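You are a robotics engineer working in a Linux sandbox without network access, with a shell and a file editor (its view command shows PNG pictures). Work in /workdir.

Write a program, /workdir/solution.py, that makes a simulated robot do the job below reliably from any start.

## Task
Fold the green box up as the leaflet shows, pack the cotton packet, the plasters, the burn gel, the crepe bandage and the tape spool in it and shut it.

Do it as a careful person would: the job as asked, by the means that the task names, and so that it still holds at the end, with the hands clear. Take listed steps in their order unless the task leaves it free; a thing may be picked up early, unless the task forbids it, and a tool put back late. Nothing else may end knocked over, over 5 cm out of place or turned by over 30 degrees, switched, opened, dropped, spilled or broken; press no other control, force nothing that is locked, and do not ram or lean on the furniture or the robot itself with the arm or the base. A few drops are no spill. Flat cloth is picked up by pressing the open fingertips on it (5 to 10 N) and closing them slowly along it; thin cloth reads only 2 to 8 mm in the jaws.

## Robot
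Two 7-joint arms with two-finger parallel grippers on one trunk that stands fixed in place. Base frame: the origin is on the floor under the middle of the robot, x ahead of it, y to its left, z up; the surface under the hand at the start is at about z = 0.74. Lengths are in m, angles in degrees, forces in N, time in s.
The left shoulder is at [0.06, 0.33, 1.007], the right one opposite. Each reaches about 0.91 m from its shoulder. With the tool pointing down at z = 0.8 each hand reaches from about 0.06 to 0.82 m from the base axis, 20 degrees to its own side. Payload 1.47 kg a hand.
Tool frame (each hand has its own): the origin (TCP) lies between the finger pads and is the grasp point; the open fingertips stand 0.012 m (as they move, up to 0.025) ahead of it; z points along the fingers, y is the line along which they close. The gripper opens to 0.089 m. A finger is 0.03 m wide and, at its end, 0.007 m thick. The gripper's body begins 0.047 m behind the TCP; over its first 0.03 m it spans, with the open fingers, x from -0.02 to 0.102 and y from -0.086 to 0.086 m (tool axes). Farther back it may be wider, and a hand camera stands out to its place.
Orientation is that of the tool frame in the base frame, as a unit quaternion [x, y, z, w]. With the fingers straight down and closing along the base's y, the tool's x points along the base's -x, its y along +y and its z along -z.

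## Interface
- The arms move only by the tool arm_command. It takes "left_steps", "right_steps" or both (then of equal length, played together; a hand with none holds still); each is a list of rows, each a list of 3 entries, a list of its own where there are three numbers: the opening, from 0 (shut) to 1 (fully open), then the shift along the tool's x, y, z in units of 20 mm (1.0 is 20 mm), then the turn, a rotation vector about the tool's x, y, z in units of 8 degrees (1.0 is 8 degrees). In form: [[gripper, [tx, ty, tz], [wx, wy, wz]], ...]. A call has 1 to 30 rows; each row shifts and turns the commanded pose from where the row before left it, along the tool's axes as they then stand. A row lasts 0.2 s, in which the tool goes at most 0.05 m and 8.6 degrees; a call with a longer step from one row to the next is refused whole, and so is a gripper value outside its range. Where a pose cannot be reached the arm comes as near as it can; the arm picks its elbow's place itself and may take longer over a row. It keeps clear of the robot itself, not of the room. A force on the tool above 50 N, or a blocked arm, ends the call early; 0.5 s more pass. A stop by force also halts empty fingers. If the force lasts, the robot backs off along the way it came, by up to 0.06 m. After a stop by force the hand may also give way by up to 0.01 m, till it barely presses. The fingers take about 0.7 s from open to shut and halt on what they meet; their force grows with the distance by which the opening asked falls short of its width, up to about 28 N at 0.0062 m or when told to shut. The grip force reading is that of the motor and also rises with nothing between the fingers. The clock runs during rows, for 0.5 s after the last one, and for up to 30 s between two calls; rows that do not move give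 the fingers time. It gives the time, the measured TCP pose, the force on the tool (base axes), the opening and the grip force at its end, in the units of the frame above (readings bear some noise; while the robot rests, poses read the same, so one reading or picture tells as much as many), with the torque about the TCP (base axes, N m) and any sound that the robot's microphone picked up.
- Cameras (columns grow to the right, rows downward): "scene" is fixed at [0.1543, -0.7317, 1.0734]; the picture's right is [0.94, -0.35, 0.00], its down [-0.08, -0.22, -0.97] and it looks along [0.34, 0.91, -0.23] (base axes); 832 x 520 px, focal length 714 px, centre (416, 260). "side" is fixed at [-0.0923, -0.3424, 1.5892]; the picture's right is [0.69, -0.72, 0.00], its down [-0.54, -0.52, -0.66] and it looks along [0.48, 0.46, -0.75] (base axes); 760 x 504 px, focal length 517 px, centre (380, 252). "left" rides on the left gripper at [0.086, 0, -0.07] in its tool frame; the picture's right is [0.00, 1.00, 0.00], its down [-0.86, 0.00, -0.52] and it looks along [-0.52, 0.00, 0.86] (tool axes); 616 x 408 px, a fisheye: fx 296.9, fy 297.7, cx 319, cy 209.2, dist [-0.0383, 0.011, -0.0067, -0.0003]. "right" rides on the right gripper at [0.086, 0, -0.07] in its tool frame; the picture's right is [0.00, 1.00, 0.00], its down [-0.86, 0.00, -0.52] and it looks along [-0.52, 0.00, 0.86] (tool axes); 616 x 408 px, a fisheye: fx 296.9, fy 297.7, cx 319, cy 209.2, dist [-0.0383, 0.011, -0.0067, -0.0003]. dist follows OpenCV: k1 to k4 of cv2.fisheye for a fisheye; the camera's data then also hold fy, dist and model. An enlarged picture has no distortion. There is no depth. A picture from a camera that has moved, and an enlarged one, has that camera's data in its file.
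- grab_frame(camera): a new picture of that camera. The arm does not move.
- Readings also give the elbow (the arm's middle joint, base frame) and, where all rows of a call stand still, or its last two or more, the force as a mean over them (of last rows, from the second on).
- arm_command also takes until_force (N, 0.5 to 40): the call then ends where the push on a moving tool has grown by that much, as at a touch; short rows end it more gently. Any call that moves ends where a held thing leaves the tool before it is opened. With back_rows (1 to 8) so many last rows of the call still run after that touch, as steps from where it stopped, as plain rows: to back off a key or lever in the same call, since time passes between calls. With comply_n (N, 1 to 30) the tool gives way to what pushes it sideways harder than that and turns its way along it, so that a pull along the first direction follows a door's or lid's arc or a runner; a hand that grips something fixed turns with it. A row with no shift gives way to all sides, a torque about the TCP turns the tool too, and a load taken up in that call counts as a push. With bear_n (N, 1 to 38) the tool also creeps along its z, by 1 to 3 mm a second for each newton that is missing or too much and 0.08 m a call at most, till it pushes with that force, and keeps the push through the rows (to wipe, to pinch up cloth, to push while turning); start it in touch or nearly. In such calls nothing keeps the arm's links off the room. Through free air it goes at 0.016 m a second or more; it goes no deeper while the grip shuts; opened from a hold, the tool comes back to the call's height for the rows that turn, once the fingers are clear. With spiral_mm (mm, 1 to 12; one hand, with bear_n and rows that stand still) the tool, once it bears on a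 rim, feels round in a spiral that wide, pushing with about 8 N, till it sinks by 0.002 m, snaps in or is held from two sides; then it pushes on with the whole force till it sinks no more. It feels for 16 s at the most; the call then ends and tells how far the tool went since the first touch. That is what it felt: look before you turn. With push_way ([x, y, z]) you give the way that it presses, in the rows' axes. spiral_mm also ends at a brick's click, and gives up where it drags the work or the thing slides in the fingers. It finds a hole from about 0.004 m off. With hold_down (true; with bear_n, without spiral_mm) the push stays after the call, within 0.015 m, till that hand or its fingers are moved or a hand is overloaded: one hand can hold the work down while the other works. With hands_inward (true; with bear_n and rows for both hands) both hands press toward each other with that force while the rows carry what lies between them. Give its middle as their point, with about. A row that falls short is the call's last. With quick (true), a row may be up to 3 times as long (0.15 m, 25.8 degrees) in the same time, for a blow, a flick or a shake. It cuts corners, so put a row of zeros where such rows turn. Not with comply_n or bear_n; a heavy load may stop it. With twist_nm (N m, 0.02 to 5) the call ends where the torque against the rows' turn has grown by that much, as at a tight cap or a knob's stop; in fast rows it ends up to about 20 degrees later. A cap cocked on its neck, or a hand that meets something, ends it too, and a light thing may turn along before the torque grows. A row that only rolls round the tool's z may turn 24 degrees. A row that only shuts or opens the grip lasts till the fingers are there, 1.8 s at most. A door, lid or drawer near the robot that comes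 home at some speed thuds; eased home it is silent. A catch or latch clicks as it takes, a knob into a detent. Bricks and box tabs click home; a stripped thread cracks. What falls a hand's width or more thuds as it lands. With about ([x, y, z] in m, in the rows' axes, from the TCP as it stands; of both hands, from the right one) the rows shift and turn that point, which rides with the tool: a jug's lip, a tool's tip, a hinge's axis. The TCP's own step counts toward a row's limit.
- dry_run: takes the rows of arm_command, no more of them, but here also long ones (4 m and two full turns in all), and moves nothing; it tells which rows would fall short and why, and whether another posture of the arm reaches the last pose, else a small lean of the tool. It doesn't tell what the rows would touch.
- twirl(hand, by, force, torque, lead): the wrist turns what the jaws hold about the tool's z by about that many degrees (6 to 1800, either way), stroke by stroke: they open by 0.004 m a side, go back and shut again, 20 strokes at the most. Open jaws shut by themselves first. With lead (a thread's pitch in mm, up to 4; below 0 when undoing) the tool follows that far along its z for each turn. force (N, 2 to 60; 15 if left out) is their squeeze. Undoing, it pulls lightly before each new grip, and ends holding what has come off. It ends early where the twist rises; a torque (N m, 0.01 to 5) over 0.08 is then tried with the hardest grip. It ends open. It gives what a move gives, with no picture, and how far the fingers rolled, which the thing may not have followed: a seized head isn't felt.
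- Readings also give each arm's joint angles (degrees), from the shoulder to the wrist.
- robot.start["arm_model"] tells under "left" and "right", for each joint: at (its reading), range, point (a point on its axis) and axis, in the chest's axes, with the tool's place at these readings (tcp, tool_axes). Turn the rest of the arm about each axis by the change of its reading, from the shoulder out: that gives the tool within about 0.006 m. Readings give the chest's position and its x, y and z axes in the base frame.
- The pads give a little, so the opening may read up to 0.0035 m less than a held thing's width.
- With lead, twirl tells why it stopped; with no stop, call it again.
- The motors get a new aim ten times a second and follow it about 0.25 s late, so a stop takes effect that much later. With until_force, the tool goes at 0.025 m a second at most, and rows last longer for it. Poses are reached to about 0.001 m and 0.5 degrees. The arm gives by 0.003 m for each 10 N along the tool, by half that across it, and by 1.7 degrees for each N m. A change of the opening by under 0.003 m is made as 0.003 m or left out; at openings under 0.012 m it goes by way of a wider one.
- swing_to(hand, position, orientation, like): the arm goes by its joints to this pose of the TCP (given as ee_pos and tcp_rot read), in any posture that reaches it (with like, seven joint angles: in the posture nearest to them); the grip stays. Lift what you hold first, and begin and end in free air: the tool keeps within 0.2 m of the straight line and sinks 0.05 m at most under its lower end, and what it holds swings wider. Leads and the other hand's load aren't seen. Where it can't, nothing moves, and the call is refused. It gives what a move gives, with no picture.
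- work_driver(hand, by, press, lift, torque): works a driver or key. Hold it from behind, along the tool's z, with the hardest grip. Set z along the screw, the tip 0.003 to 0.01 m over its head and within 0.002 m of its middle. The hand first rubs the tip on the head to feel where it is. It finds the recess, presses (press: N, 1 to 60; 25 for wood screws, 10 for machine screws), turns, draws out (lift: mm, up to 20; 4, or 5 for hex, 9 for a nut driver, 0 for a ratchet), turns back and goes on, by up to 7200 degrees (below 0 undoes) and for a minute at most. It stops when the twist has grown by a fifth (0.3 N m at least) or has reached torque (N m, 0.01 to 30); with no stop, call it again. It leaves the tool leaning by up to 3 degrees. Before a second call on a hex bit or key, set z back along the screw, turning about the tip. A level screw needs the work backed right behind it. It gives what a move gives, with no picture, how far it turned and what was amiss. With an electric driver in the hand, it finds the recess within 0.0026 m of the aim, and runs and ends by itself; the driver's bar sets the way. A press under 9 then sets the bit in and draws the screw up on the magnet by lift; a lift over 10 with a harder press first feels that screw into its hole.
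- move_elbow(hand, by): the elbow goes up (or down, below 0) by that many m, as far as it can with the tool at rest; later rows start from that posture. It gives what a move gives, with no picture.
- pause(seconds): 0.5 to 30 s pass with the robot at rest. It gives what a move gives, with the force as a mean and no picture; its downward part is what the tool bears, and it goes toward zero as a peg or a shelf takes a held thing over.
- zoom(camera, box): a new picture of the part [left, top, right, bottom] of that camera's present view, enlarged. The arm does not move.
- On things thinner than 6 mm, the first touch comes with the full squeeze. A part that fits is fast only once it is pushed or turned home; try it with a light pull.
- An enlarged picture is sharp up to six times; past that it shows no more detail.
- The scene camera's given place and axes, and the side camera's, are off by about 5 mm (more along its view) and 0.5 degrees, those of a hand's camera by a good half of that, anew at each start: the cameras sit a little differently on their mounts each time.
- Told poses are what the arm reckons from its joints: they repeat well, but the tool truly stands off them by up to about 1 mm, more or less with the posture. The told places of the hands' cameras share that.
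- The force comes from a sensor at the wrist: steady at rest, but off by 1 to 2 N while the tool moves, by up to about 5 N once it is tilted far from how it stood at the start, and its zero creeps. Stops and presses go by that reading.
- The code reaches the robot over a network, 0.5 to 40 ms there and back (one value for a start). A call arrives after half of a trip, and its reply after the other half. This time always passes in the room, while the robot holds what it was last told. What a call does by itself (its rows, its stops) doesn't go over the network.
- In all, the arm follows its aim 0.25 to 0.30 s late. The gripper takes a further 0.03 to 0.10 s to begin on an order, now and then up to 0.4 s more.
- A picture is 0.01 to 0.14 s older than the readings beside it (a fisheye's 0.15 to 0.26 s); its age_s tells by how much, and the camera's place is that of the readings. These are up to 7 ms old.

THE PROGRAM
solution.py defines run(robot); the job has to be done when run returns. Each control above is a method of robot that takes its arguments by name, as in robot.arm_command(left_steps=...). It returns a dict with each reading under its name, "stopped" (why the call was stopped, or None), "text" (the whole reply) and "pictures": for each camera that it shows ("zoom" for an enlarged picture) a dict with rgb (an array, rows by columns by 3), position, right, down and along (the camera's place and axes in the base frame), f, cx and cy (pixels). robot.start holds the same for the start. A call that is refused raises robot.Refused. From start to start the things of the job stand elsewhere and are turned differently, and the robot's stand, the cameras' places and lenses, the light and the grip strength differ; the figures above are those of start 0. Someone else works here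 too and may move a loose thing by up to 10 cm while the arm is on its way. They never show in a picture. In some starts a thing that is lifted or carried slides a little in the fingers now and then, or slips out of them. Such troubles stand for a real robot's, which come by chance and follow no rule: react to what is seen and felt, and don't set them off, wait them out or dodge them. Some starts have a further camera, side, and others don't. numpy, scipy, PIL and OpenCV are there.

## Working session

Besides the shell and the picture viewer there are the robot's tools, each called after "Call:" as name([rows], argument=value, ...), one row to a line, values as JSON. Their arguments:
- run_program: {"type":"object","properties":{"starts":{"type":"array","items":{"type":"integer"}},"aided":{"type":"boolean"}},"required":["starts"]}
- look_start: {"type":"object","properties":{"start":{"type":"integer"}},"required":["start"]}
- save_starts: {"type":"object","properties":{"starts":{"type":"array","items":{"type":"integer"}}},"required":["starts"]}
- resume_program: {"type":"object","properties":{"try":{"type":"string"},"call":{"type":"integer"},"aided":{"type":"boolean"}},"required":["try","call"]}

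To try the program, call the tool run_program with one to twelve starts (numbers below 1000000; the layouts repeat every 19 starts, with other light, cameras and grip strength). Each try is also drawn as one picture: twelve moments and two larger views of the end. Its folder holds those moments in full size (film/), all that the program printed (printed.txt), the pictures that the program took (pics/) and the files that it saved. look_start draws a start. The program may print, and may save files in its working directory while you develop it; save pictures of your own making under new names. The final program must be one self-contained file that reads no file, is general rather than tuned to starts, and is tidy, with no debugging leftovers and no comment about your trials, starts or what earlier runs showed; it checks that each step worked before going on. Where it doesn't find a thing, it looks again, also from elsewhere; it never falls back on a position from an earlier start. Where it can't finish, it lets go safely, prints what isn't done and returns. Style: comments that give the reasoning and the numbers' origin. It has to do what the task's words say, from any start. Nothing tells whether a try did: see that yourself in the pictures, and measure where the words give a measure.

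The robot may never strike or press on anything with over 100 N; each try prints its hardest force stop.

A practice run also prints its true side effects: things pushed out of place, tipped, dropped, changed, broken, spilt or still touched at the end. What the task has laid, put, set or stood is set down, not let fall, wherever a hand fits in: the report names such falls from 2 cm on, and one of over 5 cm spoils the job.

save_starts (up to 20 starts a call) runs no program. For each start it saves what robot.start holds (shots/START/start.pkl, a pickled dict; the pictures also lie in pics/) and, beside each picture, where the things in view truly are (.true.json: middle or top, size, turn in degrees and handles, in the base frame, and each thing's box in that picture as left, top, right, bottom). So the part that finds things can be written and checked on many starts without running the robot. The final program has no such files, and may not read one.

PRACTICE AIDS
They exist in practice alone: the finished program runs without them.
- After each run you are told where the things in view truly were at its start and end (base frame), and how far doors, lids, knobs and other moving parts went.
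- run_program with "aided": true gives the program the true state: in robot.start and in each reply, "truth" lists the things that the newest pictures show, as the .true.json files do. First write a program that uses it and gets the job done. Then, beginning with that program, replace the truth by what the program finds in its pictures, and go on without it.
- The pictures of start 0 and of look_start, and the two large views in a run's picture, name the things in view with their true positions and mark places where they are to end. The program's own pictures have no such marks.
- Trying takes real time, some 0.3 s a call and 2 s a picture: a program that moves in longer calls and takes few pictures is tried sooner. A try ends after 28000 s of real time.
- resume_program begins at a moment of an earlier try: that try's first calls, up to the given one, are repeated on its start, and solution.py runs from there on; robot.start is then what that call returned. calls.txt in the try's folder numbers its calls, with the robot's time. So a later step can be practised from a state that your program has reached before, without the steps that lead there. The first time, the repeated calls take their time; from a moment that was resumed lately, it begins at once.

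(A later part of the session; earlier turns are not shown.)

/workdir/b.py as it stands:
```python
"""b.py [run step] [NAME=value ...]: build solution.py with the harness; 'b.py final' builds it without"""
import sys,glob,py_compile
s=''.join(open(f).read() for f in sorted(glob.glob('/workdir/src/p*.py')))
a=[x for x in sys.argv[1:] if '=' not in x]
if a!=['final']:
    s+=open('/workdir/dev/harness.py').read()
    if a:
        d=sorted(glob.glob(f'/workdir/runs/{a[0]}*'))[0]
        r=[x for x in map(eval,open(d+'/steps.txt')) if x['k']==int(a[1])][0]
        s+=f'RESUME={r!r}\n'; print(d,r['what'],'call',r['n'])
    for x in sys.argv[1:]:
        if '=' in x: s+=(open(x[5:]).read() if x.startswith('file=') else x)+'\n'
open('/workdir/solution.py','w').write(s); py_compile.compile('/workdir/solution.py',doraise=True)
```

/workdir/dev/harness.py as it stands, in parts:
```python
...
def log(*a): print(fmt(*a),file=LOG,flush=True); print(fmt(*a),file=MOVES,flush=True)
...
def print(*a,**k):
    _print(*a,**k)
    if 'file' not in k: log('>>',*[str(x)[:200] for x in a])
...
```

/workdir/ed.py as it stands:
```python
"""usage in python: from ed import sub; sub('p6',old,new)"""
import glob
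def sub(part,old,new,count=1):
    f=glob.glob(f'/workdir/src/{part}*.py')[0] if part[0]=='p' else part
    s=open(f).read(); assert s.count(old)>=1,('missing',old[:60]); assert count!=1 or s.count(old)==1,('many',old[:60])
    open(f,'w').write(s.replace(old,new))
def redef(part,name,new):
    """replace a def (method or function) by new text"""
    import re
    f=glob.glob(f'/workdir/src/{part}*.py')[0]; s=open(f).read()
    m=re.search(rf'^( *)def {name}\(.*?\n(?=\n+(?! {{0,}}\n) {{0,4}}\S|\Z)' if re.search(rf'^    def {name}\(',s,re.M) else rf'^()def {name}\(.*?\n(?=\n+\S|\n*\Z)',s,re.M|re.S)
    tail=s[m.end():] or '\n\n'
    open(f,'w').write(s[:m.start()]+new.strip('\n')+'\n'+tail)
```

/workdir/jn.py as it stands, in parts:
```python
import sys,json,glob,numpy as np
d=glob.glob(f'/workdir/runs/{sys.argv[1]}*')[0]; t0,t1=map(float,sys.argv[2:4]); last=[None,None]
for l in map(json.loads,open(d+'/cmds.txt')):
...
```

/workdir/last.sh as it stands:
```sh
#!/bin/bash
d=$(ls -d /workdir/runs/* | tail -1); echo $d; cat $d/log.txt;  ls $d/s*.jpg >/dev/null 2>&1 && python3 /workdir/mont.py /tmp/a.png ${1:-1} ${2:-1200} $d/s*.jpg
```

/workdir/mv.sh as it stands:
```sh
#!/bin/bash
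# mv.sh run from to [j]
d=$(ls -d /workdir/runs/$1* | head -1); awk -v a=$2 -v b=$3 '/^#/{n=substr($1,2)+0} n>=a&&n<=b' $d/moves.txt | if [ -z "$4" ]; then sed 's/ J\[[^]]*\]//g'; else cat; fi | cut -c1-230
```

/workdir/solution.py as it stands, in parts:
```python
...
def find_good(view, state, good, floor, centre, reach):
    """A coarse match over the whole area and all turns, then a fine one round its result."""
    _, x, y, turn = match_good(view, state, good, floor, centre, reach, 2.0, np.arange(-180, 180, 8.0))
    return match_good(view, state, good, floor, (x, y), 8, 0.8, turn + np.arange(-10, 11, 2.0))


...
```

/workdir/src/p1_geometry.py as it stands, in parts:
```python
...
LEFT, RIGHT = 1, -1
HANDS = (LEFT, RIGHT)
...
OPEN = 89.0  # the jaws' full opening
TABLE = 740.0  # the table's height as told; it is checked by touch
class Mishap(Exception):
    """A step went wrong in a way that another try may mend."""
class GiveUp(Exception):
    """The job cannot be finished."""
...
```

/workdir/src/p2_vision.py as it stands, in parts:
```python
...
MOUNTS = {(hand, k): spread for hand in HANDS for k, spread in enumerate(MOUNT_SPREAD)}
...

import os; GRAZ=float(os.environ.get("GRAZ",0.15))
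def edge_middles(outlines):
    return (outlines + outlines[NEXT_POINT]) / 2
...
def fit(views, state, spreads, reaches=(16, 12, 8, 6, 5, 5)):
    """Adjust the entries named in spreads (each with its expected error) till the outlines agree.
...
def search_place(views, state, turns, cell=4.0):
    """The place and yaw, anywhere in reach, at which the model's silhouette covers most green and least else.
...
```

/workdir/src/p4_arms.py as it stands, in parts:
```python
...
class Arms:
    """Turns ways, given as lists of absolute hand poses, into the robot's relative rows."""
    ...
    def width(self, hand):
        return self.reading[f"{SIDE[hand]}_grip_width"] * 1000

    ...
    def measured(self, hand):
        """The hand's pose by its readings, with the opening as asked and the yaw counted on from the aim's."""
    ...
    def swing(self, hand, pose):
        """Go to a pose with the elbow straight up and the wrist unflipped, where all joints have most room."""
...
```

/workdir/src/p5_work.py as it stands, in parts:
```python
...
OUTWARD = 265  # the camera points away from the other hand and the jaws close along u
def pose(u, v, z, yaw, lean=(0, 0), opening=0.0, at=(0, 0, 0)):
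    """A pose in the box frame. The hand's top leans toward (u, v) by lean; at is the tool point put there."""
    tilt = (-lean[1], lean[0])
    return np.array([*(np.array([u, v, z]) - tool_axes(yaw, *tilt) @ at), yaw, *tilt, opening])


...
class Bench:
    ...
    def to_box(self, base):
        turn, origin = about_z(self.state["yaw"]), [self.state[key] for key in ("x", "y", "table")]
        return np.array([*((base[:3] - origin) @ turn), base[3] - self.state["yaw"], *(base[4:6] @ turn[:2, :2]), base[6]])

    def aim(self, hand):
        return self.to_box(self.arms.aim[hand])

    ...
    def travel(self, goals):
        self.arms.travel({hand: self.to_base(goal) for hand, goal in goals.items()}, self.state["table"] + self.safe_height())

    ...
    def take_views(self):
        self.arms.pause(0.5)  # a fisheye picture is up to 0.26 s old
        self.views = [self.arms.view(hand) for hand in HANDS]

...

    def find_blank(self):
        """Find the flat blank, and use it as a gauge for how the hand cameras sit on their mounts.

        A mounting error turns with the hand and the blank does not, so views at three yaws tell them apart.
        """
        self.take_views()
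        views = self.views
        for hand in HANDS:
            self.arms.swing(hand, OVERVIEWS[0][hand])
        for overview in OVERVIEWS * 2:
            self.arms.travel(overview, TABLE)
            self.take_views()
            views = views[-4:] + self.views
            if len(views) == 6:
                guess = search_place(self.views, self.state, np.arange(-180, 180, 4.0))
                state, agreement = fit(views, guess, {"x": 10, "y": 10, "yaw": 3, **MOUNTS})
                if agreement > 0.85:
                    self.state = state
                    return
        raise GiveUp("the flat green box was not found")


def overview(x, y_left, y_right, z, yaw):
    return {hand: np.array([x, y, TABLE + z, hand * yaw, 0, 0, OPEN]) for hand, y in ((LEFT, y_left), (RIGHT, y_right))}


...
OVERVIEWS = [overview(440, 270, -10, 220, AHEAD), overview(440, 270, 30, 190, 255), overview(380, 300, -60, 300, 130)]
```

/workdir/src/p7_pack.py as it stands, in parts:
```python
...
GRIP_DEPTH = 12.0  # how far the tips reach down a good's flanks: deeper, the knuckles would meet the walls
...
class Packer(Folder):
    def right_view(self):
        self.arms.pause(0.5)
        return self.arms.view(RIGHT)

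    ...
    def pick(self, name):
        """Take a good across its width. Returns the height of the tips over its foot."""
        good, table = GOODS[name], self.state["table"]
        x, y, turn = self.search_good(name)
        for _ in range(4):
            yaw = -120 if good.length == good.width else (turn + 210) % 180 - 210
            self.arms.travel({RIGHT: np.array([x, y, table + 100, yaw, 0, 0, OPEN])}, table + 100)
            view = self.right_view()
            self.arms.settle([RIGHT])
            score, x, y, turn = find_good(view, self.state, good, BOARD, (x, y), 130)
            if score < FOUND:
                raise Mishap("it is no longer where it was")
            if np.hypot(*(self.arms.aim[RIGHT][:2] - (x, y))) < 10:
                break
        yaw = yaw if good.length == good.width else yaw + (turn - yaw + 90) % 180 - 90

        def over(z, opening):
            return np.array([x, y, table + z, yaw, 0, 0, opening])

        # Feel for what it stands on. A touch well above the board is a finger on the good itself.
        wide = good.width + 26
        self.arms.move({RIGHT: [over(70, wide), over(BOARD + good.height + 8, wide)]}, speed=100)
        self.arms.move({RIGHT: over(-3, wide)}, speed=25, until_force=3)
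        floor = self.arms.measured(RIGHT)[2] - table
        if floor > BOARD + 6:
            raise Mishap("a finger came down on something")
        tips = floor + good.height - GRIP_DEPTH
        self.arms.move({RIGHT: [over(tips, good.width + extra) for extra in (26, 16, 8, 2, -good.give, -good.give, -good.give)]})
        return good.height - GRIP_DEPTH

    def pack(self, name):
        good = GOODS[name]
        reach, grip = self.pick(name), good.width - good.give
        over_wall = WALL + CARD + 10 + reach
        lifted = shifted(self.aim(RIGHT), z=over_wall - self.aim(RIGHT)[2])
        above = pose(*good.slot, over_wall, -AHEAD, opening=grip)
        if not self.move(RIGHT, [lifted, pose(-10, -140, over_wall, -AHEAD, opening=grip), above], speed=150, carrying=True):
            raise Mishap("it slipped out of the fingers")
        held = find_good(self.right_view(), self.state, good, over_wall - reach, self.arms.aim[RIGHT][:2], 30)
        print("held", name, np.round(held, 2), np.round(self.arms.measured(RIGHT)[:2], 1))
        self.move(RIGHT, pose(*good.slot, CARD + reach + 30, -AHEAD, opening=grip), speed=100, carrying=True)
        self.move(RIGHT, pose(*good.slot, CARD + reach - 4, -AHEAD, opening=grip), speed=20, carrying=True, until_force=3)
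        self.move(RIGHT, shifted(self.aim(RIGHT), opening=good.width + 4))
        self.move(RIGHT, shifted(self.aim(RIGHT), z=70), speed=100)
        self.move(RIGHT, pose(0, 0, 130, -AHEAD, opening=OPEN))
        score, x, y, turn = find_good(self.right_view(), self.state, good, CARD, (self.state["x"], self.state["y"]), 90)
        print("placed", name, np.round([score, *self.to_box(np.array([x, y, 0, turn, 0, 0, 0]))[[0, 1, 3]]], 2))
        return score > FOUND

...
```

```bash
cd /workdir && python3 - <<'E'
from ed import *
sub('p2','import os; GRAZ=float(os.environ.get("GRAZ",0.15))\n','')
sub('p2','GRAZ','0.12')
redef('p5','find_blank','''
    def find_blank(self):
        """Find the flat blank, and use it as a gauge for how the hand cameras sit on their mounts.

        A mounting error turns with the hand and the blank does not, so views at opposite yaws tell them apart.
        """
        for hand in HANDS:
            self.arms.swing(hand, OVERVIEWS[0][hand])
        for overview in OVERVIEWS * 2:
            self.arms.travel(overview, TABLE)
            self.take_views()
            views, free = self.views, {"x": 10, "y": 10, "yaw": 3, **MOUNTS}
            state, agreement = fit(views, search_place(views, self.state, np.arange(-180, 180, 4.0) - self.state["yaw"]), free)
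            if agreement < 0.7:
                continue
            self.state = state
            for yaw, v in ((OUTWARD - 170, 30), (OUTWARD, 70)):
                self.travel({LEFT: pose(190, v, 110, yaw, opening=OPEN), RIGHT: pose(-20, -v - 30, 110, 20 - yaw, opening=OPEN)})
                self.take_views()
                views = views + self.views
            self.state, agreement = fit(views, state, free)
            if agreement > 0.85:
                return
        raise GiveUp("the flat green box was not found")
''')
sub('p7','''        held = find_good(self.right_view(), self.state, good, over_wall - reach, self.arms.aim[RIGHT][:2], 30)
        print("held", name, np.round(held, 2), np.round(self.arms.measured(RIGHT)[:2], 1))
''','')
sub('p7','''        print("placed", name, np.round([score, *self.to_box(np.array([x, y, 0, turn, 0, 0, 0]))[[0, 1, 3]]], 2))
''','''        log("  placed", name, round(score, 2), self.to_box(np.array([x, y, 0, turn, 0, 0, 0]))[[0, 1, 3]])
''')
sub('p7','''        return good.height - GRIP_DEPTH
''','''        if self.arms.width(RIGHT) < good.width - good.give + 1:
            raise Mishap("the jaws shut on nothing")
        return good.height - GRIP_DEPTH
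''')
E
cat > sm.py <<'E'
"""sm.py run : one compact summary per start"""
import sys,glob,re,numpy as np
for d in sorted(glob.glob(f'/workdir/runs/{sys.argv[1]}*'),key=lambda d:int(d.split('start')[1])):
    L=open(d+'/log.txt').read().split('\n'); k=0; out=[]; E=[]; Q=[]
    for l in L:
        if m:=re.match(r'(\d+) \w',l): k=int(m[1])
        if m:=re.search(r'(\d+) \[.*?\] q([\d.]+)(?: err (\[.*?\]))?',l):
            Q.append((float(m[2]),int(m[1])))
            if m[3]: e=eval(m[3]); E.append((round(float(np.hypot(*e[:2])),1),int(m[1])))
        if l.startswith('JOINT'): out.append(f'{k}:J'+l[6:].replace('left','L').replace('right','R').replace(' ',''))
        elif l.startswith('>>') and 'folded,packed' not in l: out.append(f'{k}:'+l[3:15])
        elif 'heard' in l and not (k==10 and 'click,click' in l): out.append(f'{k}:'+l.strip())
    print(d.split('_')[-1],'OK' if any('folded,packed' in l for l in L) else 'FAIL','err',np.mean([e[0] for e in E]).round(1) if E else '',max(E,default=''),'q',min(Q,default=''),L[-2],*out)
E
python3 b.py
```

```text
(no output)
```

Call:
run_program(starts=[5,6,7,8,9,10], aided=true)

```text
start 5: the program ran to its end; ended at 681 s after 464 calls; force stops 0; side effects: none; picture: runs/076_start5/film.png
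truly, at the start (base frame, m): green box middle [0.42, 0.165, 0.741], turned -105.0 degrees; cotton packet middle [0.515, -0.048, 0.761], turned -73.0 degrees; green box inside top [0.421, 0.164, 0.743], turned -105.0 degrees; plasters middle [0.447, -0.15, 0.759], turned -87.0 degrees; burn gel middle [0.333, -0.119, 0.76], turned -77.0 degrees; crepe bandage middle [0.529, -0.143, 0.761], turned -81.0 degrees; tape spool middle [0.418, -0.055, 0.758], turned -81.0 degrees; green box back wall middle [0.52, 0.138, 0.741], turned to 0.0 degrees (shut 90.0, open 0.0); green box right side middle [0.388, 0.045, 0.741], turned to -0.0 degrees (shut 90.0, open 0.0); green box front wall middle [0.32, 0.191, 0.741], turned to -0.0 degrees (shut 90.0, open 0.0); green box left side middle [0.451, 0.284, 0.741], turned to -0.0 degrees (shut 90.0, open 0.0); green box right back ear middle [0.487, 0.019, 0.741], turned to -0.0 degrees (shut 90.0, open 0.0); goods board middle [0.43, -0.104, 0.744], turned -81.0 degrees; green box wall top middle [0.291, 0.199, 0.741], turned to -0.0 degrees (shut 90.0, open 0.0); green box left back ear middle [0.55, 0.257, 0.741], turned to 0.0 degrees (shut 90.0, open 0.0); green box right front ear middle [0.289, 0.072, 0.741], turned to -0.0 degrees (shut 90.0, open 0.0)
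truly, at the end (base frame, m): green box middle [0.392, 0.156, 0.741], turned -90.0 degrees; cotton packet middle [0.369, 0.202, 0.755], turned -180.0 degrees; green box inside top [0.394, 0.156, 0.743], turned -90.0 degrees; plasters middle [0.369, 0.103, 0.753], turned -179.0 degrees; burn gel middle [0.382, 0.152, 0.754], turned -178.0 degrees; crepe bandage middle [0.436, 0.201, 0.755], turned -140.0 degrees; tape spool middle [0.433, 0.103, 0.752], turned -139.0 degrees; goods board middle [0.43, -0.104, 0.744], turned -81.0 degrees; green box right lid wing middle [0.396, 0.064, 0.774], turned to 90.1 degrees (shut 90.0, open 0.0); green box left lid wing middle [0.396, 0.248, 0.774], turned to 90.7 degrees (shut 90.0, open 0.0); green box left side middle [0.392, 0.252, 0.768], turned to 90.9 degrees (shut 90.0, open 0.0); green box right side middle [0.393, 0.06, 0.768], turned to 90.6 degrees (shut 90.0, open 0.0); green box left back ear middle [0.466, 0.223, 0.768], turned to 89.5 degrees (shut 90.0, open 0.0); green box right back ear middle [0.466, 0.089, 0.768], turned to 89.5 degrees (shut 90.0, open 0.0); green box lid middle [0.4, 0.156, 0.794], turned to 92.6 degrees (shut 90.0, open 0.0); green box back wall middle [0.47, 0.156, 0.768], turned to 87.6 degrees (shut 90.0, open 0.0)
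truly, parts that move: green box back wall turns from 90 (shut) to 0 (open) degrees: 0 at the start, 0 to 87.6 on the way, 87.6 at the end; green box right side turns from 90 (shut) to 0 (open) degrees: -0 at the start, -0 to 153.7 on the way, 90.6 at the end; green box front wall turns from 90 (shut) to 0 (open) degrees: -0 at the start, -0 to 90.6 on the way, 89.5 at the end; green box left side turns from 90 (shut) to 0 (open) degrees: -0 at the start, -0 to 157.3 on the way, 90.9 at the end; green box right back ear turns from 90 (shut) to 0 (open) degrees: -0 at the start, -54.8 to 166.2 on the way, 89.5 at the end; green box wall top turns from 90 (shut) to 0 (open) degrees: -0 at the start, -0 to 98.1 on the way, 93.5 at the end; green box left back ear turns from 90 (shut) to 0 (open) degrees: 0 at the start, -66.6 to 164.7 on the way, 89.5 at the end; green box right front ear turns from 90 (shut) to 0 (open) degrees: -0 at the start, -54.8 to 162 on the way, 89.6 at the end
The box is folded, packed and shut.

start 6: the program ran to its end; ended at 360 s after 271 calls; force stops 0; side effects: none; picture: runs/076_start6/film.png
truly, at the start (base frame, m): green box middle [0.379, 0.168, 0.741], turned -107.0 degrees; cotton packet middle [0.465, -0.063, 0.761], turned -71.0 degrees; green box inside top [0.381, 0.167, 0.743], turned -107.0 degrees; plasters middle [0.401, -0.166, 0.759], turned -85.0 degrees; burn gel middle [0.286, -0.139, 0.76], turned -75.0 degrees; crepe bandage middle [0.483, -0.157, 0.761], turned -79.0 degrees; tape spool middle [0.368, -0.073, 0.758], turned -79.0 degrees; goods board middle [0.382, -0.121, 0.744], turned -79.0 degrees; green box back wall middle [0.478, 0.137, 0.741], turned to -0.0 degrees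 (shut 90.0, open 0.0); green box right back ear middle [0.44, 0.02, 0.741], turned to 0.0 degrees (shut 90.0, open 0.0); green box lid middle [0.571, 0.107, 0.741], turned to 0.0 degrees (shut 90.0, open 0.0); green box right side middle [0.342, 0.05, 0.741], turned to 0.0 degrees (shut 90.0, open 0.0); green box left back ear middle [0.514, 0.254, 0.741], turned to 0.0 degrees (shut 90.0, open 0.0); green box right lid wing middle [0.541, -0.001, 0.741], turned to -0.0 degrees (shut 90.0, open 0.0); green box left side middle [0.416, 0.285, 0.741], turned to -0.0 degrees (shut 90.0, open 0.0); green box front wall middle [0.281, 0.198, 0.741], turned to -0.0 degrees (shut 90.0, open 0.0)
truly, at the end (base frame, m): green box middle [0.458, 0.209, 0.745], turned -137.0 degrees; cotton packet middle [0.464, -0.064, 0.761], turned -70.0 degrees; green box inside top [0.459, 0.207, 0.747], turned -137.0 degrees; plasters middle [0.401, -0.166, 0.759], turned -85.0 degrees; burn gel middle [0.286, -0.139, 0.76], turned -75.0 degrees; crepe bandage middle [0.483, -0.157, 0.761], turned -79.0 degrees; tape spool middle [0.368, -0.073, 0.758], turned -79.0 degrees; green box inner wall middle [0.399, 0.277, 0.808], turned to 61.9 degrees (shut 90.0, open 0.0); green box wall top middle [0.384, 0.291, 0.79], turned to 31.0 degrees (shut 90.0, open 0.0); green box right back ear middle [0.446, 0.062, 0.776], turned to -27.5 degrees (shut 90.0, open 0.0); green box left front ear middle [0.457, 0.309, 0.768], turned to 88.5 degrees (shut 90.0, open 0.0); green box front wall middle [0.395, 0.278, 0.766], turned to 50.5 degrees (shut 90.0, open 0.0); green box right front ear middle [0.36, 0.219, 0.773], turned to 88.7 degrees (shut 90.0, open 0.0); green box left side middle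 [0.529, 0.274, 0.768], turned to 91.9 degrees (shut 90.0, open 0.0); green box right lid wing middle [0.514, -0.018, 0.751], turned to 1.6 degrees (shut 90.0, open 0.0); green box right side middle [0.388, 0.145, 0.776], turned to 91.4 degrees (shut 90.0, open 0.0)
truly, parts that move: green box back wall turns from 90 (shut) to 0 (open) degrees: -0 at the start, -0 to 7.8 on the way, 0.3 at the end; green box right back ear turns from 90 (shut) to 0 (open) degrees: 0 at the start, -55.8 to 0 on the way, -27.5 at the end; green box lid turns from 90 (shut) to 0 (open) degrees: 0 at the start, 0 to 0 on the way, -0 at the end; green box right side turns from 90 (shut) to 0 (open) degrees: 0 at the start, 0 to 154 on the way, 91.4 at the end; green box left back ear turns from 90 (shut) to 0 (open) degrees: 0 at the start, -67.8 to 0 on the way, -36.6 at the end; green box right lid wing turns from 90 (shut) to 0 (open) degrees: -0 at the start, -0 to 1.6 on the way, 1.6 at the end; green box left side turns from 90 (shut) to 0 (open) degrees: -0 at the start, -0 to 157.7 on the way, 91.9 at the end; green box front wall turns from 90 (shut) to 0 (open) degrees: -0 at the start, -0 to 90.5 on the way, 50.5 at the end
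Not right yet: locking the inner wall.
Not right yet: locking the inner wall.
Trouble with locking the inner wall: the box keeps moving
Stopped: locking the inner wall failed.

start 7: the program ran to its end; ended at 353 s after 272 calls; force stops 0; side effects: none; picture: runs/076_start7/film.png
truly, at the start (base frame, m): green box middle [0.374, 0.158, 0.741], turned -100.0 degrees; cotton packet middle [0.473, -0.076, 0.761], turned -88.0 degrees; green box inside top [0.376, 0.158, 0.743], turned -100.0 degrees; plasters middle [0.382, -0.158, 0.759], turned -102.0 degrees; burn gel middle [0.279, -0.1, 0.76], turned -92.0 degrees; crepe bandage middle [0.463, -0.172, 0.761], turned -96.0 degrees; tape spool middle [0.377, -0.059, 0.758], turned -96.0 degrees; green box left lid wing middle [0.595, 0.234, 0.741], turned to 0.0 degrees (shut 90.0, open 0.0); green box left back ear middle [0.496, 0.262, 0.741], turned to 0.0 degrees (shut 90.0, open 0.0); green box lid middle [0.572, 0.124, 0.741], turned to 0.0 degrees (shut 90.0, open 0.0); green box back wall middle [0.476, 0.141, 0.741], turned to -0.0 degrees (shut 90.0, open 0.0); green box lid flap middle [0.664, 0.108, 0.741], turned to 0.0 degrees (shut 90.0, open 0.0); green box left side middle [0.395, 0.28, 0.741], turned to 0.0 degrees (shut 90.0, open 0.0); green box right lid wing middle [0.556, 0.013, 0.741], turned to 0.0 degrees (shut 90.0, open 0.0); green box right back ear middle [0.454, 0.02, 0.741], turned to 0.0 degrees (shut 90.0, open 0.0); goods board middle [0.377, -0.109, 0.744], turned -96.0 degrees
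truly, at the end (base frame, m): green box middle [0.454, 0.205, 0.744], turned -139.0 degrees; cotton packet middle [0.464, -0.082, 0.761], turned -79.0 degrees; green box inside top [0.455, 0.204, 0.745], turned -139.0 degrees; plasters middle [0.382, -0.158, 0.759], turned -102.0 degrees; burn gel middle [0.279, -0.1, 0.76], turned -92.0 degrees; crepe bandage middle [0.463, -0.172, 0.761], turned -96.0 degrees; tape spool middle [0.377, -0.059, 0.758], turned -96.0 degrees; green box inner wall middle [0.395, 0.275, 0.805], turned to 59.5 degrees (shut 90.0, open 0.0); green box wall top middle [0.381, 0.291, 0.785], turned to 34.7 degrees (shut 90.0, open 0.0); green box left front ear middle [0.456, 0.305, 0.767], turned to 88.5 degrees (shut 90.0, open 0.0); green box right back ear middle [0.433, 0.059, 0.774], turned to -33.8 degrees (shut 90.0, open 0.0); green box front wall middle [0.393, 0.277, 0.762], turned to 49.1 degrees (shut 90.0, open 0.0); green box left side middle [0.527, 0.268, 0.769], turned to 91.9 degrees (shut 90.0, open 0.0); green box right front ear middle [0.356, 0.218, 0.769], turned to 88.9 degrees (shut 90.0, open 0.0); green box right lid wing middle [0.502, -0.023, 0.75], turned to 1.5 degrees (shut 90.0, open 0.0); green box right side middle [0.382, 0.143, 0.771], turned to 91.9 degrees (shut 90.0, open 0.0)
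truly, parts that move: green box left lid wing turns from 90 (shut) to 0 (open) degrees: 0 at the start, 0 to 0 on the way, 0 at the end; green box left back ear turns from 90 (shut) to 0 (open) degrees: 0 at the start, -63.9 to 0 on the way, -34.5 at the end; green box lid turns from 90 (shut) to 0 (open) degrees: 0 at the start, 0 to 0 on the way, -0 at the end; green box back wall turns from 90 (shut) to 0 (open) degrees: -0 at the start, -0 to 8.6 on the way, 0.3 at the end; green box lid flap turns from 90 (shut) to 0 (open) degrees: 0 at the start, 0 to 0 on the way, 0 at the end; green box left side turns from 90 (shut) to 0 (open) degrees: 0 at the start, 0 to 156.4 on the way, 91.9 at the end; green box right lid wing turns from 90 (shut) to 0 (open) degrees: 0 at the start, 0 to 1.5 on the way, 1.5 at the end; green box right back ear turns from 90 (shut) to 0 (open) degrees: 0 at the start, -64.7 to 0 on the way, -33.8 at the end
Not right yet: locking the inner wall.
Not right yet: locking the inner wall.
Trouble with locking the inner wall: the box keeps moving
Stopped: locking the inner wall failed.

start 8: the program ran to its end; ended at 725 s after 492 calls; force stops 0; side effects: none; picture: runs/076_start8/film.png
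truly, at the start (base frame, m): green box middle [0.396, 0.154, 0.741], turned -104.0 degrees; cotton packet middle [0.53, -0.088, 0.761], turned -89.0 degrees; green box inside top [0.398, 0.154, 0.743], turned -104.0 degrees; plasters middle [0.437, -0.167, 0.759], turned -103.0 degrees; burn gel middle [0.336, -0.107, 0.76], turned -93.0 degrees; crepe bandage middle [0.518, -0.183, 0.761], turned -97.0 degrees; tape spool middle [0.434, -0.068, 0.758], turned -97.0 degrees; green box left side middle [0.426, 0.274, 0.741], turned to 0.0 degrees (shut 90.0, open 0.0); green box back wall middle [0.497, 0.13, 0.741], turned to -0.0 degrees (shut 90.0, open 0.0); green box left back ear middle [0.525, 0.249, 0.741], turned to 0.0 degrees (shut 90.0, open 0.0); green box front wall middle [0.296, 0.178, 0.741], turned to -0.0 degrees (shut 90.0, open 0.0); green box left front ear middle [0.326, 0.298, 0.741], turned to -0.0 degrees (shut 90.0, open 0.0); green box wall top middle [0.267, 0.185, 0.741], turned to -0.0 degrees (shut 90.0, open 0.0); goods board middle [0.433, -0.118, 0.744], turned -97.0 degrees; green box right side middle [0.367, 0.034, 0.741], turned to 0.0 degrees (shut 90.0, open 0.0); green box right back ear middle [0.467, 0.01, 0.741], turned to 0.0 degrees (shut 90.0, open 0.0)
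truly, at the end (base frame, m): green box middle [0.392, 0.156, 0.741], turned -90.0 degrees; cotton packet middle [0.372, 0.202, 0.755], turned 180.0 degrees; green box inside top [0.393, 0.156, 0.743], turned -90.0 degrees; plasters middle [0.366, 0.103, 0.753], turned 180.0 degrees; burn gel middle [0.377, 0.151, 0.754], turned -179.0 degrees; crepe bandage middle [0.439, 0.201, 0.755], turned -157.0 degrees; tape spool middle [0.432, 0.104, 0.752], turned -158.0 degrees; goods board middle [0.433, -0.118, 0.744], turned -97.0 degrees; green box left lid wing middle [0.396, 0.248, 0.774], turned to 89.7 degrees (shut 90.0, open 0.0); green box right lid wing middle [0.395, 0.063, 0.774], turned to 88.5 degrees (shut 90.0, open 0.0); green box left side middle [0.392, 0.252, 0.768], turned to 90.8 degrees (shut 90.0, open 0.0); green box right side middle [0.391, 0.06, 0.768], turned to 90.4 degrees (shut 90.0, open 0.0); green box left back ear middle [0.465, 0.222, 0.768], turned to 89.5 degrees (shut 90.0, open 0.0); green box right back ear middle [0.465, 0.088, 0.768], turned to 89.5 degrees (shut 90.0, open 0.0); green box lid middle [0.399, 0.156, 0.794], turned to 92.9 degrees (shut 90.0, open 0.0); green box back wall middle [0.469, 0.155, 0.768], turned to 87.6 degrees (shut 90.0, open 0.0)
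truly, parts that move: green box left side turns from 90 (shut) to 0 (open) degrees: 0 at the start, 0 to 156.5 on the way, 90.8 at the end; green box back wall turns from 90 (shut) to 0 (open) degrees: -0 at the start, -0.3 to 87.6 on the way, 87.6 at the end; green box left back ear turns from 90 (shut) to 0 (open) degrees: 0 at the start, -64.3 to 164.3 on the way, 89.5 at the end; green box front wall turns from 90 (shut) to 0 (open) degrees: -0 at the start, -0 to 90.6 on the way, 89.5 at the end; green box left front ear turns from 90 (shut) to 0 (open) degrees: -0 at the start, -64.4 to 161.2 on the way, 89.6 at the end; green box wall top turns from 90 (shut) to 0 (open) degrees: -0 at the start, -0 to 97 on the way, 93.3 at the end; green box right side turns from 90 (shut) to 0 (open) degrees: 0 at the start, 0 to 153 on the way, 90.4 at the end; green box right back ear turns from 90 (shut) to 0 (open) degrees: 0 at the start, -52.6 to 168.1 on the way, 89.5 at the end
Trouble with packing the cotton packet: the jaws shut on nothing
Trouble with packing the crepe bandage: the jaws shut on nothing
Trouble with packing the crepe bandage: the jaws shut on nothing
The box is folded, packed and shut.

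start 9: the program ran to its end; ended at 714 s after 485 calls; force stops 1, the hardest at 50 N; side effects: none; picture: runs/076_start9/film.png
truly, at the start (base frame, m): green box middle [0.425, 0.153, 0.741], turned -107.0 degrees; cotton packet middle [0.506, -0.079, 0.761], turned -80.0 degrees; green box inside top [0.427, 0.152, 0.743], turned -107.0 degrees; plasters middle [0.427, -0.172, 0.759], turned -94.0 degrees; burn gel middle [0.318, -0.128, 0.76], turned -84.0 degrees; crepe bandage middle [0.51, -0.175, 0.761], turned -88.0 degrees; tape spool middle [0.409, -0.074, 0.758], turned -88.0 degrees; goods board middle [0.416, -0.124, 0.744], turned -88.0 degrees; green box left side middle [0.461, 0.27, 0.741], turned to 0.0 degrees (shut 90.0, open 0.0); green box front wall middle [0.326, 0.183, 0.741], turned to -0.0 degrees (shut 90.0, open 0.0); green box left front ear middle [0.363, 0.301, 0.741], turned to -0.0 degrees (shut 90.0, open 0.0); green box wall top middle [0.298, 0.192, 0.741], turned to -0.0 degrees (shut 90.0, open 0.0); green box back wall middle [0.524, 0.122, 0.741], turned to -0.0 degrees (shut 90.0, open 0.0); green box left back ear middle [0.559, 0.24, 0.741], turned to 0.0 degrees (shut 90.0, open 0.0); green box inner wall middle [0.27, 0.201, 0.741], turned to -0.0 degrees (shut 90.0, open 0.0); green box right side middle [0.389, 0.035, 0.741], turned to 0.0 degrees (shut 90.0, open 0.0)
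truly, at the end (base frame, m): green box middle [0.391, 0.155, 0.741], turned -90.0 degrees; cotton packet middle [0.369, 0.201, 0.755], turned -180.0 degrees; green box inside top [0.393, 0.155, 0.743], turned -90.0 degrees; plasters middle [0.366, 0.104, 0.753], turned 180.0 degrees; burn gel middle [0.379, 0.152, 0.754], turned -178.0 degrees; crepe bandage middle [0.436, 0.2, 0.755], turned -148.0 degrees; tape spool middle [0.432, 0.103, 0.752], turned -147.0 degrees; green box left lid wing middle [0.395, 0.247, 0.774], turned to 90.1 degrees (shut 90.0, open 0.0); green box right lid wing middle [0.395, 0.063, 0.774], turned to 89.9 degrees (shut 90.0, open 0.0); green box left side middle [0.391, 0.251, 0.768], turned to 91.3 degrees (shut 90.0, open 0.0); goods board middle [0.416, -0.124, 0.744], turned -88.0 degrees; green box right side middle [0.391, 0.059, 0.768], turned to 90.4 degrees (shut 90.0, open 0.0); green box left back ear middle [0.464, 0.222, 0.767], turned to 89.5 degrees (shut 90.0, open 0.0); green box right back ear middle [0.464, 0.088, 0.768], turned to 89.5 degrees (shut 90.0, open 0.0); green box lid middle [0.398, 0.155, 0.794], turned to 92.8 degrees (shut 90.0, open 0.0); green box back wall middle [0.469, 0.155, 0.768], turned to 87.6 degrees (shut 90.0, open 0.0)
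truly, parts that move: green box left side turns from 90 (shut) to 0 (open) degrees: 0 at the start, 0 to 156.4 on the way, 91.3 at the end; green box front wall turns from 90 (shut) to 0 (open) degrees: -0 at the start, -0 to 90.6 on the way, 89.5 at the end; green box left front ear turns from 90 (shut) to 0 (open) degrees: -0 at the start, -64.1 to 161.8 on the way, 89.6 at the end; green box wall top turns from 90 (shut) to 0 (open) degrees: -0 at the start, -0 to 98.3 on the way, 91.9 at the end; green box back wall turns from 90 (shut) to 0 (open) degrees: -0 at the start, -0.2 to 87.6 on the way, 87.6 at the end; green box left back ear turns from 90 (shut) to 0 (open) degrees: 0 at the start, -64.1 to 165.2 on the way, 89.5 at the end; green box inner wall turns from 90 (shut) to 0 (open) degrees: -0 at the start, -1.6 to 110.4 on the way, 87.4 at the end; green box right side turns from 90 (shut) to 0 (open) degrees: 0 at the start, 0 to 153.5 on the way, 90.4 at the end
Trouble with raising the right side: stopped in row 17 (left hand): the force on the tool passed its limit at 50 N (the readings are from after the stop); the commanded pose is now the measured one
The box is folded, packed and shut.

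start 10: the program ran to its end; ended at 349 s after 269 calls; force stops 0; side effects: none; picture: runs/076_start10/film.png
truly, at the start (base frame, m): green box middle [0.422, 0.195, 0.741], turned -94.0 degrees; cotton packet middle [0.523, -0.044, 0.761], turned -83.0 degrees; green box inside top [0.423, 0.195, 0.743], turned -94.0 degrees; plasters middle [0.441, -0.133, 0.759], turned -97.0 degrees; burn gel middle [0.333, -0.084, 0.76], turned -87.0 degrees; crepe bandage middle [0.522, -0.14, 0.761], turned -91.0 degrees; tape spool middle [0.427, -0.035, 0.758], turned -91.0 degrees; goods board middle [0.431, -0.085, 0.744], turned -91.0 degrees; green box right side middle [0.413, 0.073, 0.741], turned to 0.0 degrees (shut 90.0, open 0.0); green box back wall middle [0.525, 0.188, 0.741], turned to -0.0 degrees (shut 90.0, open 0.0); green box right back ear middle [0.515, 0.065, 0.741], turned to 0.0 degrees (shut 90.0, open 0.0); green box front wall middle [0.319, 0.203, 0.741], turned to -0.0 degrees (shut 90.0, open 0.0); green box right front ear middle [0.311, 0.08, 0.741], turned to -0.0 degrees (shut 90.0, open 0.0); green box wall top middle [0.289, 0.205, 0.741], turned to -0.0 degrees (shut 90.0, open 0.0); green box left side middle [0.431, 0.318, 0.741], turned to 0.0 degrees (shut 90.0, open 0.0); green box lid middle [0.622, 0.181, 0.741], turned to 0.0 degrees (shut 90.0, open 0.0)
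truly, at the end (base frame, m): green box middle [0.457, 0.208, 0.745], turned -137.0 degrees; cotton packet middle [0.491, -0.069, 0.761], turned -46.0 degrees; green box inside top [0.458, 0.207, 0.746], turned -137.0 degrees; plasters middle [0.441, -0.133, 0.759], turned -97.0 degrees; burn gel middle [0.333, -0.084, 0.76], turned -87.0 degrees; crepe bandage middle [0.522, -0.14, 0.761], turned -91.0 degrees; tape spool middle [0.427, -0.035, 0.758], turned -91.0 degrees; green box inner wall middle [0.395, 0.275, 0.807], turned to 63.7 degrees (shut 90.0, open 0.0); green box wall top middle [0.381, 0.29, 0.788], turned to 28.6 degrees (shut 90.0, open 0.0); green box right back ear middle [0.441, 0.061, 0.775], turned to -37.7 degrees (shut 90.0, open 0.0); green box left front ear middle [0.455, 0.308, 0.768], turned to 88.9 degrees (shut 90.0, open 0.0); green box front wall middle [0.393, 0.276, 0.764], turned to 50.7 degrees (shut 90.0, open 0.0); green box left side middle [0.527, 0.274, 0.769], turned to 91.9 degrees (shut 90.0, open 0.0); green box right front ear middle [0.358, 0.217, 0.771], turned to 88.7 degrees (shut 90.0, open 0.0); green box right lid wing middle [0.516, -0.018, 0.752], turned to 1.4 degrees (shut 90.0, open 0.0); goods board middle [0.431, -0.085, 0.744], turned -91.0 degrees
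truly, parts that move: green box right side turns from 90 (shut) to 0 (open) degrees: 0 at the start, 0 to 157.8 on the way, 91.9 at the end; green box back wall turns from 90 (shut) to 0 (open) degrees: -0 at the start, -0 to 9 on the way, 1 at the end; green box right back ear turns from 90 (shut) to 0 (open) degrees: 0 at the start, -68.3 to 0.1 on the way, -37.7 at the end; green box front wall turns from 90 (shut) to 0 (open) degrees: -0 at the start, -0 to 90.5 on the way, 50.7 at the end; green box right front ear turns from 90 (shut) to 0 (open) degrees: -0 at the start, -68.3 to 166.5 on the way, 88.7 at the end; green box wall top turns from 90 (shut) to 0 (open) degrees: -0 at the start, -0 to 98.7 on the way, 28.6 at the end; green box left side turns from 90 (shut) to 0 (open) degrees: 0 at the start, 0 to 157.7 on the way, 91.9 at the end; green box lid turns from 90 (shut) to 0 (open) degrees: 0 at the start, 0 to 0 on the way, -0 at the end
Not right yet: locking the inner wall.
Not right yet: locking the inner wall.
Trouble with locking the inner wall: the box keeps moving
Stopped: locking the inner wall failed.
```

```bash
cd /workdir; python3 sm.py 076
```

```text
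start5 OK err 0.7 (1.6, 321) q (0.79, 171) end 464 real 938 24:J450R[166,-37,-110,159,18,-36,19]
start6 FAIL err 1.0 (1.8, 243) q (0.71, 267) end 271 real 520 10:Not right ye 10:Not right ye 10:Trouble with 10:Stopped: loc
start7 FAIL err 1.0 (1.7, 14) q (0.79, 244) end 272 real 515 10:Not right ye 10:Not right ye 10:Trouble with 10:Stopped: loc
start8 OK err 1.1 (2.1, 184) q (0.81, 137) end 492 real 950 19:Trouble with 22:Trouble with 22:Trouble with
start9 OK err 1.6 (2.3, 345) q (0.82, 192) end 485 real 980 3:Trouble with 24:J471R[164,-40,-107,158,24,-37,13]
start10 FAIL err 0.9 (1.6, 110) q (0.78, 249) end 269 real 514 10:Not right ye 10:Not right ye 10:Trouble with 10:Stopped: loc
```

```bash
cd /workdir && cat > st.sh <<'E'
#!/bin/bash
# st.sh run step [lines]: the moves of one step
d=$(ls -d /workdir/runs/$1* | head -1); awk -v k=$2 '/^[0-9]+ /{on=($1==k)} on' $d/moves.txt | sed 's/ J\[[^]]*\]//g; s/^\(#[0-9]*\) [0-9.]* /\1 /' | cut -c1-200 | head -${3:-100}
E
chmod +x st.sh; for s in 6 7 5; do ./st.sh 076_start$s 10 27| grep -v '^#[0-9]* R\|] .* R \[' | sed 's/other \[[^]]*\]//'; done;  ./st.sh 076_start9 3 22 | tail -14
```

```text
10 locking the inner wall #181 t251
  look 185 [444,180,-7] q0.94 err [0.8,-0.7,-0.1] RBE=-35(-29)
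#191 L [-77.9,-0.3,51] F [-0.9,1.4,4.1] g70.1/1.3  FW=90 WT=67 IW=10 
#192 L [-63.9,-0.9,21.9] F [-2.2,-0.4,9.4] g37.6/5.2  WT=99 IW=58 
#193 L [-65,-0.9,26] F [-4.8,0.4,12] g31.2/24.4  
#194 L [-68,-0.7,28] F [-3,-0.6,14.8] g20.0/27.9  WT=96 IW=62 
#195 L [-69.2,-0.8,28.2] F [-0.3,0.6,13.6] g18.9/25.7  IW=66 
#196 L [-71,-1,28.6] F [9.6,-2.2,-0.1] g18.4/11.4  
#197 L [-71.1,-1.2,27.4] F [1.1,-1.3,11.9] g18.4/12.2  
#198 L [-68.9,0,25.9] F [2,-1.5,1.8] g25.9/1.3  IW=57 
#199 L [-69.7,0.1,62.6] F [0.1,-0.2,1.5] g0.0/22.6  FW=53 WT=69 IW=42 
#200 L [-67.3,0,55.8] F [-11.5,4.1,29.7] g0.0/21.9  WT=66 IW=54 LFE=94 RFE=95 
#201 L [-66.8,0.2,80.2] F [-0.1,-0.2,0.2] g0.0/22.5  WT=56 IW=36 LFE=88 RFE=90 
  look 206 [444,182,-7] q0.91 err [0.8,0.1,0.2] WT=71(55) IW=56(36) RBE=-30(-29)
>> Not right yet: locking the inner wall.
  look 210 [444,181,-7] q0.88 err [1,-0.5,0.3] WT=71(55) IW=56(36) RBE=-35(-29)
10 locking the inner wall #182 t244
  look 186 [444,179,-7] q0.92 err [0.7,1.1,-0.3]
#192 L [-77.5,-0.1,50.6] F [-1.4,1.3,4.7] g70.8/1.9  FW=90 WT=67 IW=10 
#193 L [-63.5,-0.6,21.1] F [-0.8,0.9,8.6] g38.0/4.4  WT=99 IW=58 
#194 L [-64,-0.4,24] F [-0.4,1,8.5] g33.5/18.5  
#195 L [-67.3,-0.6,27.1] F [-3.9,0.1,17.9] g20.8/27.7  
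#196 L [-68.4,-0.5,27.3] F [-2.5,0.8,18.1] g19.2/24.7  IW=63 
#197 L [-70.5,-0.5,27.4] F [10.2,-1.6,-5.8] g19.2/11.8  WT=96 
#198 L [-70.5,-0.4,26.9] F [-1.7,0,17] g19.2/11.5  
#199 L [-67.9,0.2,24.2] F [1.7,-0.7,0.8] g26.4/1.0  IW=55 
#200 L [-69,0.2,62.1] F [-0.8,-0.1,0.8] g0.0/21.5  FW=53 WT=71 IW=41 
#201 L [-66.1,0.2,55.4] F [-13,4.1,31.2] g0.0/22.2  WT=66 IW=54 LFE=94 RFE=94 
#202 L [-65.9,0.5,79] F [-0.6,-0.3,0.1] g0.0/22.3  WT=58 IW=35 LFE=88 RFE=89 
  look 207 [444,180,-7] q0.94 err [0.5,1.2,-0] WT=70(55) IW=56(34)
>> Not right yet: locking the inner wall.
  look 211 [444,180,-7] q0.92 err [0.5,0.9,0.1] FW=51(52) WT=69(55) IW=55(34)
10 locking the inner wall #184 t254
  look 188 [442,179,-7] q0.91 err [0.5,0.2,-0.4] RBE=-33(-28)
#194 L [-77.7,0.1,51.9] F [-0.7,0.3,3.6] g70.7/0.7  FW=90 WT=68 IW=7 
#195 L [-62.2,0.2,20.8] F [0.6,-0.2,0.9] g34.8/1.5 WT=98 IW=48 row 14 (left hand): the held thing left the tool; the comma
#197 L [-65,0.3,19.3] F [1.7,0.4,3.1] g34.3/1.7  IW=52 
#198 L [-69.3,0.1,19.6] F [-3.1,1.6,3.5] g20.0/22.7  WT=76 IW=92 LFE=92 RFE=92 
#199 L [-72.3,0.6,19.5] F [-3.6,1.3,3.7] g10.0/22.4  WT=69 IW=111 box [444,180,0,-7] 
#200 L [-72.1,0.7,19.4] F [4.2,-0.1,0] g9.2/23.5  LFE=90 RFE=90 
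#201 L [-76.4,-0.4,19.4] F [7.3,-0.3,-3.3] g16.5/3.5  WT=77 IW=104 
#202 L [-75.8,-0.9,14.6] F [4.7,-0.1,2.8] g15.7/1.9  WT=80 IW=100 
   heard 202 click,click
#203 L [-72.9,0,16] F [0.1,-0.5,-0.3] g25.7/0.1  
#204 L [-72.4,-0.4,62] F [0,-0.6,0.1] g0.0/18.5  
#205 L [-70,0,55.4] F [-11.8,3.5,29.6] g0.0/16.4  WT=94 IW=85 
#206 L [-70.2,0.1,80.2] F [-0.3,-0.3,-0.1] g0.0/18.8  
  look 211 [444,180,-7] q0.98 err [0.5,0.1,-0.1] FW=89(90) WT=92(94) IW=87(86)
#65 other [-2.8,-0.4,28.5] R [0.7,-104.3,2.3] F [0.2,-6.7,0.1] g88.9/0.7 
#66 other [-2.8,0,28.8] R [0.9,-104.1,4.1] F [0.1,-8.8,-0.3] g88.9/1.5 
#67 other [-2.8,0.2,28.9] R [0.8,-103.3,9.1] F [-0.1,-10.1,-0.9] g89.3/0.8 RS=8 
#68 other [-3,0.2,28.7] R [0.9,-101.3,17.9] F [0.2,-9.8,-0.8] g89.3/1.6 RS=18 
#69 other [-2.6,0.8,28.2] R [1,-96.7,27.3] F [0.2,-11.3,2.4] g89.3/1.6 RS=29 
#70 other [-2.7,1.3,28.5] R [0.7,-92,34] F [-0.7,-12.4,5.1] g89.3/1.1 RS=38 
#71 other [-2.9,0.7,28.8] R [0.1,-112.6,9.8] F [-0.4,0,0.2] g88.5/0.1 RS=15 
#72 other [-1.6,0.5,3.5] R [0.1,-49.8,33.3] F [0.8,0.2,3.6] g30.4/0.1 RS=131 box [414,212,0,-16] row 17 (left hand): the force on the tool passed its limit 
>> Trouble with raising the right side: stopped in row 17 (left hand): the force on the tool passed its limit at 50 N (the readings are from after the stop); the commanded pose is now the measured one
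#73 L [2.9,36.4,7.8] F [0.9,0,2.3] g11.8/0.0 R [0.1,-49.6,32.7] F [0.1,-0.2,4] g43.3/0.6 RS=127 
#74 L [2.3,36.9,89.9] F [0,-0.1,0] g12.2/0.1 R [0.3,-49.8,88.3] F [0.3,1,0.7] g42.6/0.0 RS=71 box [423,237,1,-18] 
#75 L [0.4,35.6,89.6] F [-0.1,-0.1,-0.1] g0.0/18.0 R [0.6,-114,89.3] F [-0.4,0.5,-0.1] g88.9/0.1 
  look 78 [421,237,-18] q0.95 err [-2.2,0.3,-0.4] LFE=-42(-35) RS=72(71)
#79 L [-0.5,34.9,90.1] F [0.7,0.3,0] g0.0/17.8 R [0.8,-113.5,90.2] F [0.3,0.1,0.1] g88.9/0.0 
```

```bash
cd /workdir && ./mv.sh 076_start9 71 72 j; cat > dev/film.py <<'E'
# take a hand camera picture after each move of the named step
_mv=Arms.move
def mv(s,*a,**k):
    r=_mv(s,*a,**k); R=s.robot
    if FILM[0]<=R.n<=FILM[1]:
        p=R.r.grab_frame(camera=FILM[2])['pictures'][FILM[2]]['rgb']; b=FILM[3]
        cv2.imwrite(f's{R.n:03d}.jpg',((p[b[1]:b[3],b[0]:b[2],::-1]/255.)**0.6*255).astype(np.uint8),[1,98])
    return r
Arms.move=mv
E
python3 b.py 076_start6 10 TRIES=1 STOP_AFTER=10 "FILM=(191,195,'left',(190,130,450,380))" file=dev/film.py
```

```text
#71 100.9 other [-2.9,0.7,28.8] R [0.1,-112.6,9.8] F [-0.4,0,0.2] g88.5/0.1 J[57,27,-4,118,5,32,64] RS=15 
#72 104.9 other [-1.6,0.5,3.5] R [0.1,-49.8,33.3] F [0.8,0.2,3.6] g30.4/0.1 J[33,27,24,127,29,0,38] RS=131 box [414,212,0,-16] row 17 (left hand): the force on the tool passed its limit 
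>> Trouble with raising the right side: stopped in row 17 (left hand): the force on the tool passed its limit at 50 N (the readings are from after the stop); the commanded pose is now the measured one
/workdir/runs/076_start6 locking the inner wall call 181
```

Call:
resume_program(try="076_start6", call=181, aided=true)

```text
start 6: the program ran to its end; ended at 285 s after 34 calls; force stops 0; side effects: none; picture: runs/077_start6/film.png
truly, at the start (base frame, m): green box middle [0.379, 0.168, 0.741], turned -107.0 degrees; cotton packet middle [0.465, -0.063, 0.761], turned -71.0 degrees; green box inside top [0.381, 0.167, 0.743], turned -107.0 degrees; plasters middle [0.401, -0.166, 0.759], turned -85.0 degrees; burn gel middle [0.286, -0.139, 0.76], turned -75.0 degrees; crepe bandage middle [0.483, -0.157, 0.761], turned -79.0 degrees; tape spool middle [0.368, -0.073, 0.758], turned -79.0 degrees; goods board middle [0.382, -0.121, 0.744], turned -79.0 degrees; green box back wall middle [0.478, 0.137, 0.741], turned to -0.0 degrees (shut 90.0, open 0.0); green box right back ear middle [0.44, 0.02, 0.741], turned to 0.0 degrees (shut 90.0, open 0.0); green box lid middle [0.571, 0.107, 0.741], turned to 0.0 degrees (shut 90.0, open 0.0); green box right side middle [0.342, 0.05, 0.741], turned to 0.0 degrees (shut 90.0, open 0.0); green box left back ear middle [0.514, 0.254, 0.741], turned to 0.0 degrees (shut 90.0, open 0.0); green box right lid wing middle [0.541, -0.001, 0.741], turned to -0.0 degrees (shut 90.0, open 0.0); green box left side middle [0.416, 0.285, 0.741], turned to -0.0 degrees (shut 90.0, open 0.0); green box front wall middle [0.281, 0.198, 0.741], turned to -0.0 degrees (shut 90.0, open 0.0)
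truly, at the end (base frame, m): green box middle [0.442, 0.181, 0.742], turned -97.0 degrees; cotton packet middle [0.465, -0.063, 0.761], turned -71.0 degrees; green box inside top [0.444, 0.181, 0.743], turned -97.0 degrees; plasters middle [0.401, -0.166, 0.759], turned -85.0 degrees; burn gel middle [0.286, -0.139, 0.76], turned -75.0 degrees; crepe bandage middle [0.483, -0.157, 0.761], turned -79.0 degrees; tape spool middle [0.368, -0.073, 0.758], turned -79.0 degrees; green box inner wall middle [0.357, 0.192, 0.806], turned to 35.4 degrees (shut 90.0, open 0.0); green box wall top middle [0.335, 0.194, 0.787], turned to 55.5 degrees (shut 90.0, open 0.0); green box front wall middle [0.35, 0.192, 0.763], turned to 51.9 degrees (shut 90.0, open 0.0); green box right front ear middle [0.362, 0.124, 0.767], turned to 90.4 degrees (shut 90.0, open 0.0); green box left front ear middle [0.377, 0.256, 0.767], turned to 88.3 degrees (shut 90.0, open 0.0); green box right back ear middle [0.528, 0.06, 0.768], turned to -28.9 degrees (shut 90.0, open 0.0); green box back wall middle [0.545, 0.169, 0.742], turned to 0.0 degrees (shut 90.0, open 0.0); green box right side middle [0.431, 0.086, 0.768], turned to 91.1 degrees (shut 90.0, open 0.0); green box left side middle [0.454, 0.277, 0.768], turned to 91.2 degrees (shut 90.0, open 0.0)
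truly, parts that move: green box back wall turns from 90 (shut) to 0 (open) degrees: -0 at the start, -0 to 0.4 on the way, 0 at the end; green box right back ear turns from 90 (shut) to 0 (open) degrees: 0 at the start, -55.8 to 0 on the way, -28.9 at the end; green box lid turns from 90 (shut) to 0 (open) degrees: 0 at the start, 0 to 0 on the way, -0 at the end; green box right side turns from 90 (shut) to 0 (open) degrees: 0 at the start, 0 to 154 on the way, 91.1 at the end; green box left back ear turns from 90 (shut) to 0 (open) degrees: 0 at the start, -67.8 to 0 on the way, -36.6 at the end; green box right lid wing turns from 90 (shut) to 0 (open) degrees: -0 at the start, -0 to -0 on the way, -0 at the end; green box left side turns from 90 (shut) to 0 (open) degrees: -0 at the start, -0 to 157.7 on the way, 91.2 at the end; green box front wall turns from 90 (shut) to 0 (open) degrees: -0 at the start, -0 to 90.5 on the way, 51.9 at the end
Not right yet: locking the inner wall.
Stopped: locking the inner wall failed.
```

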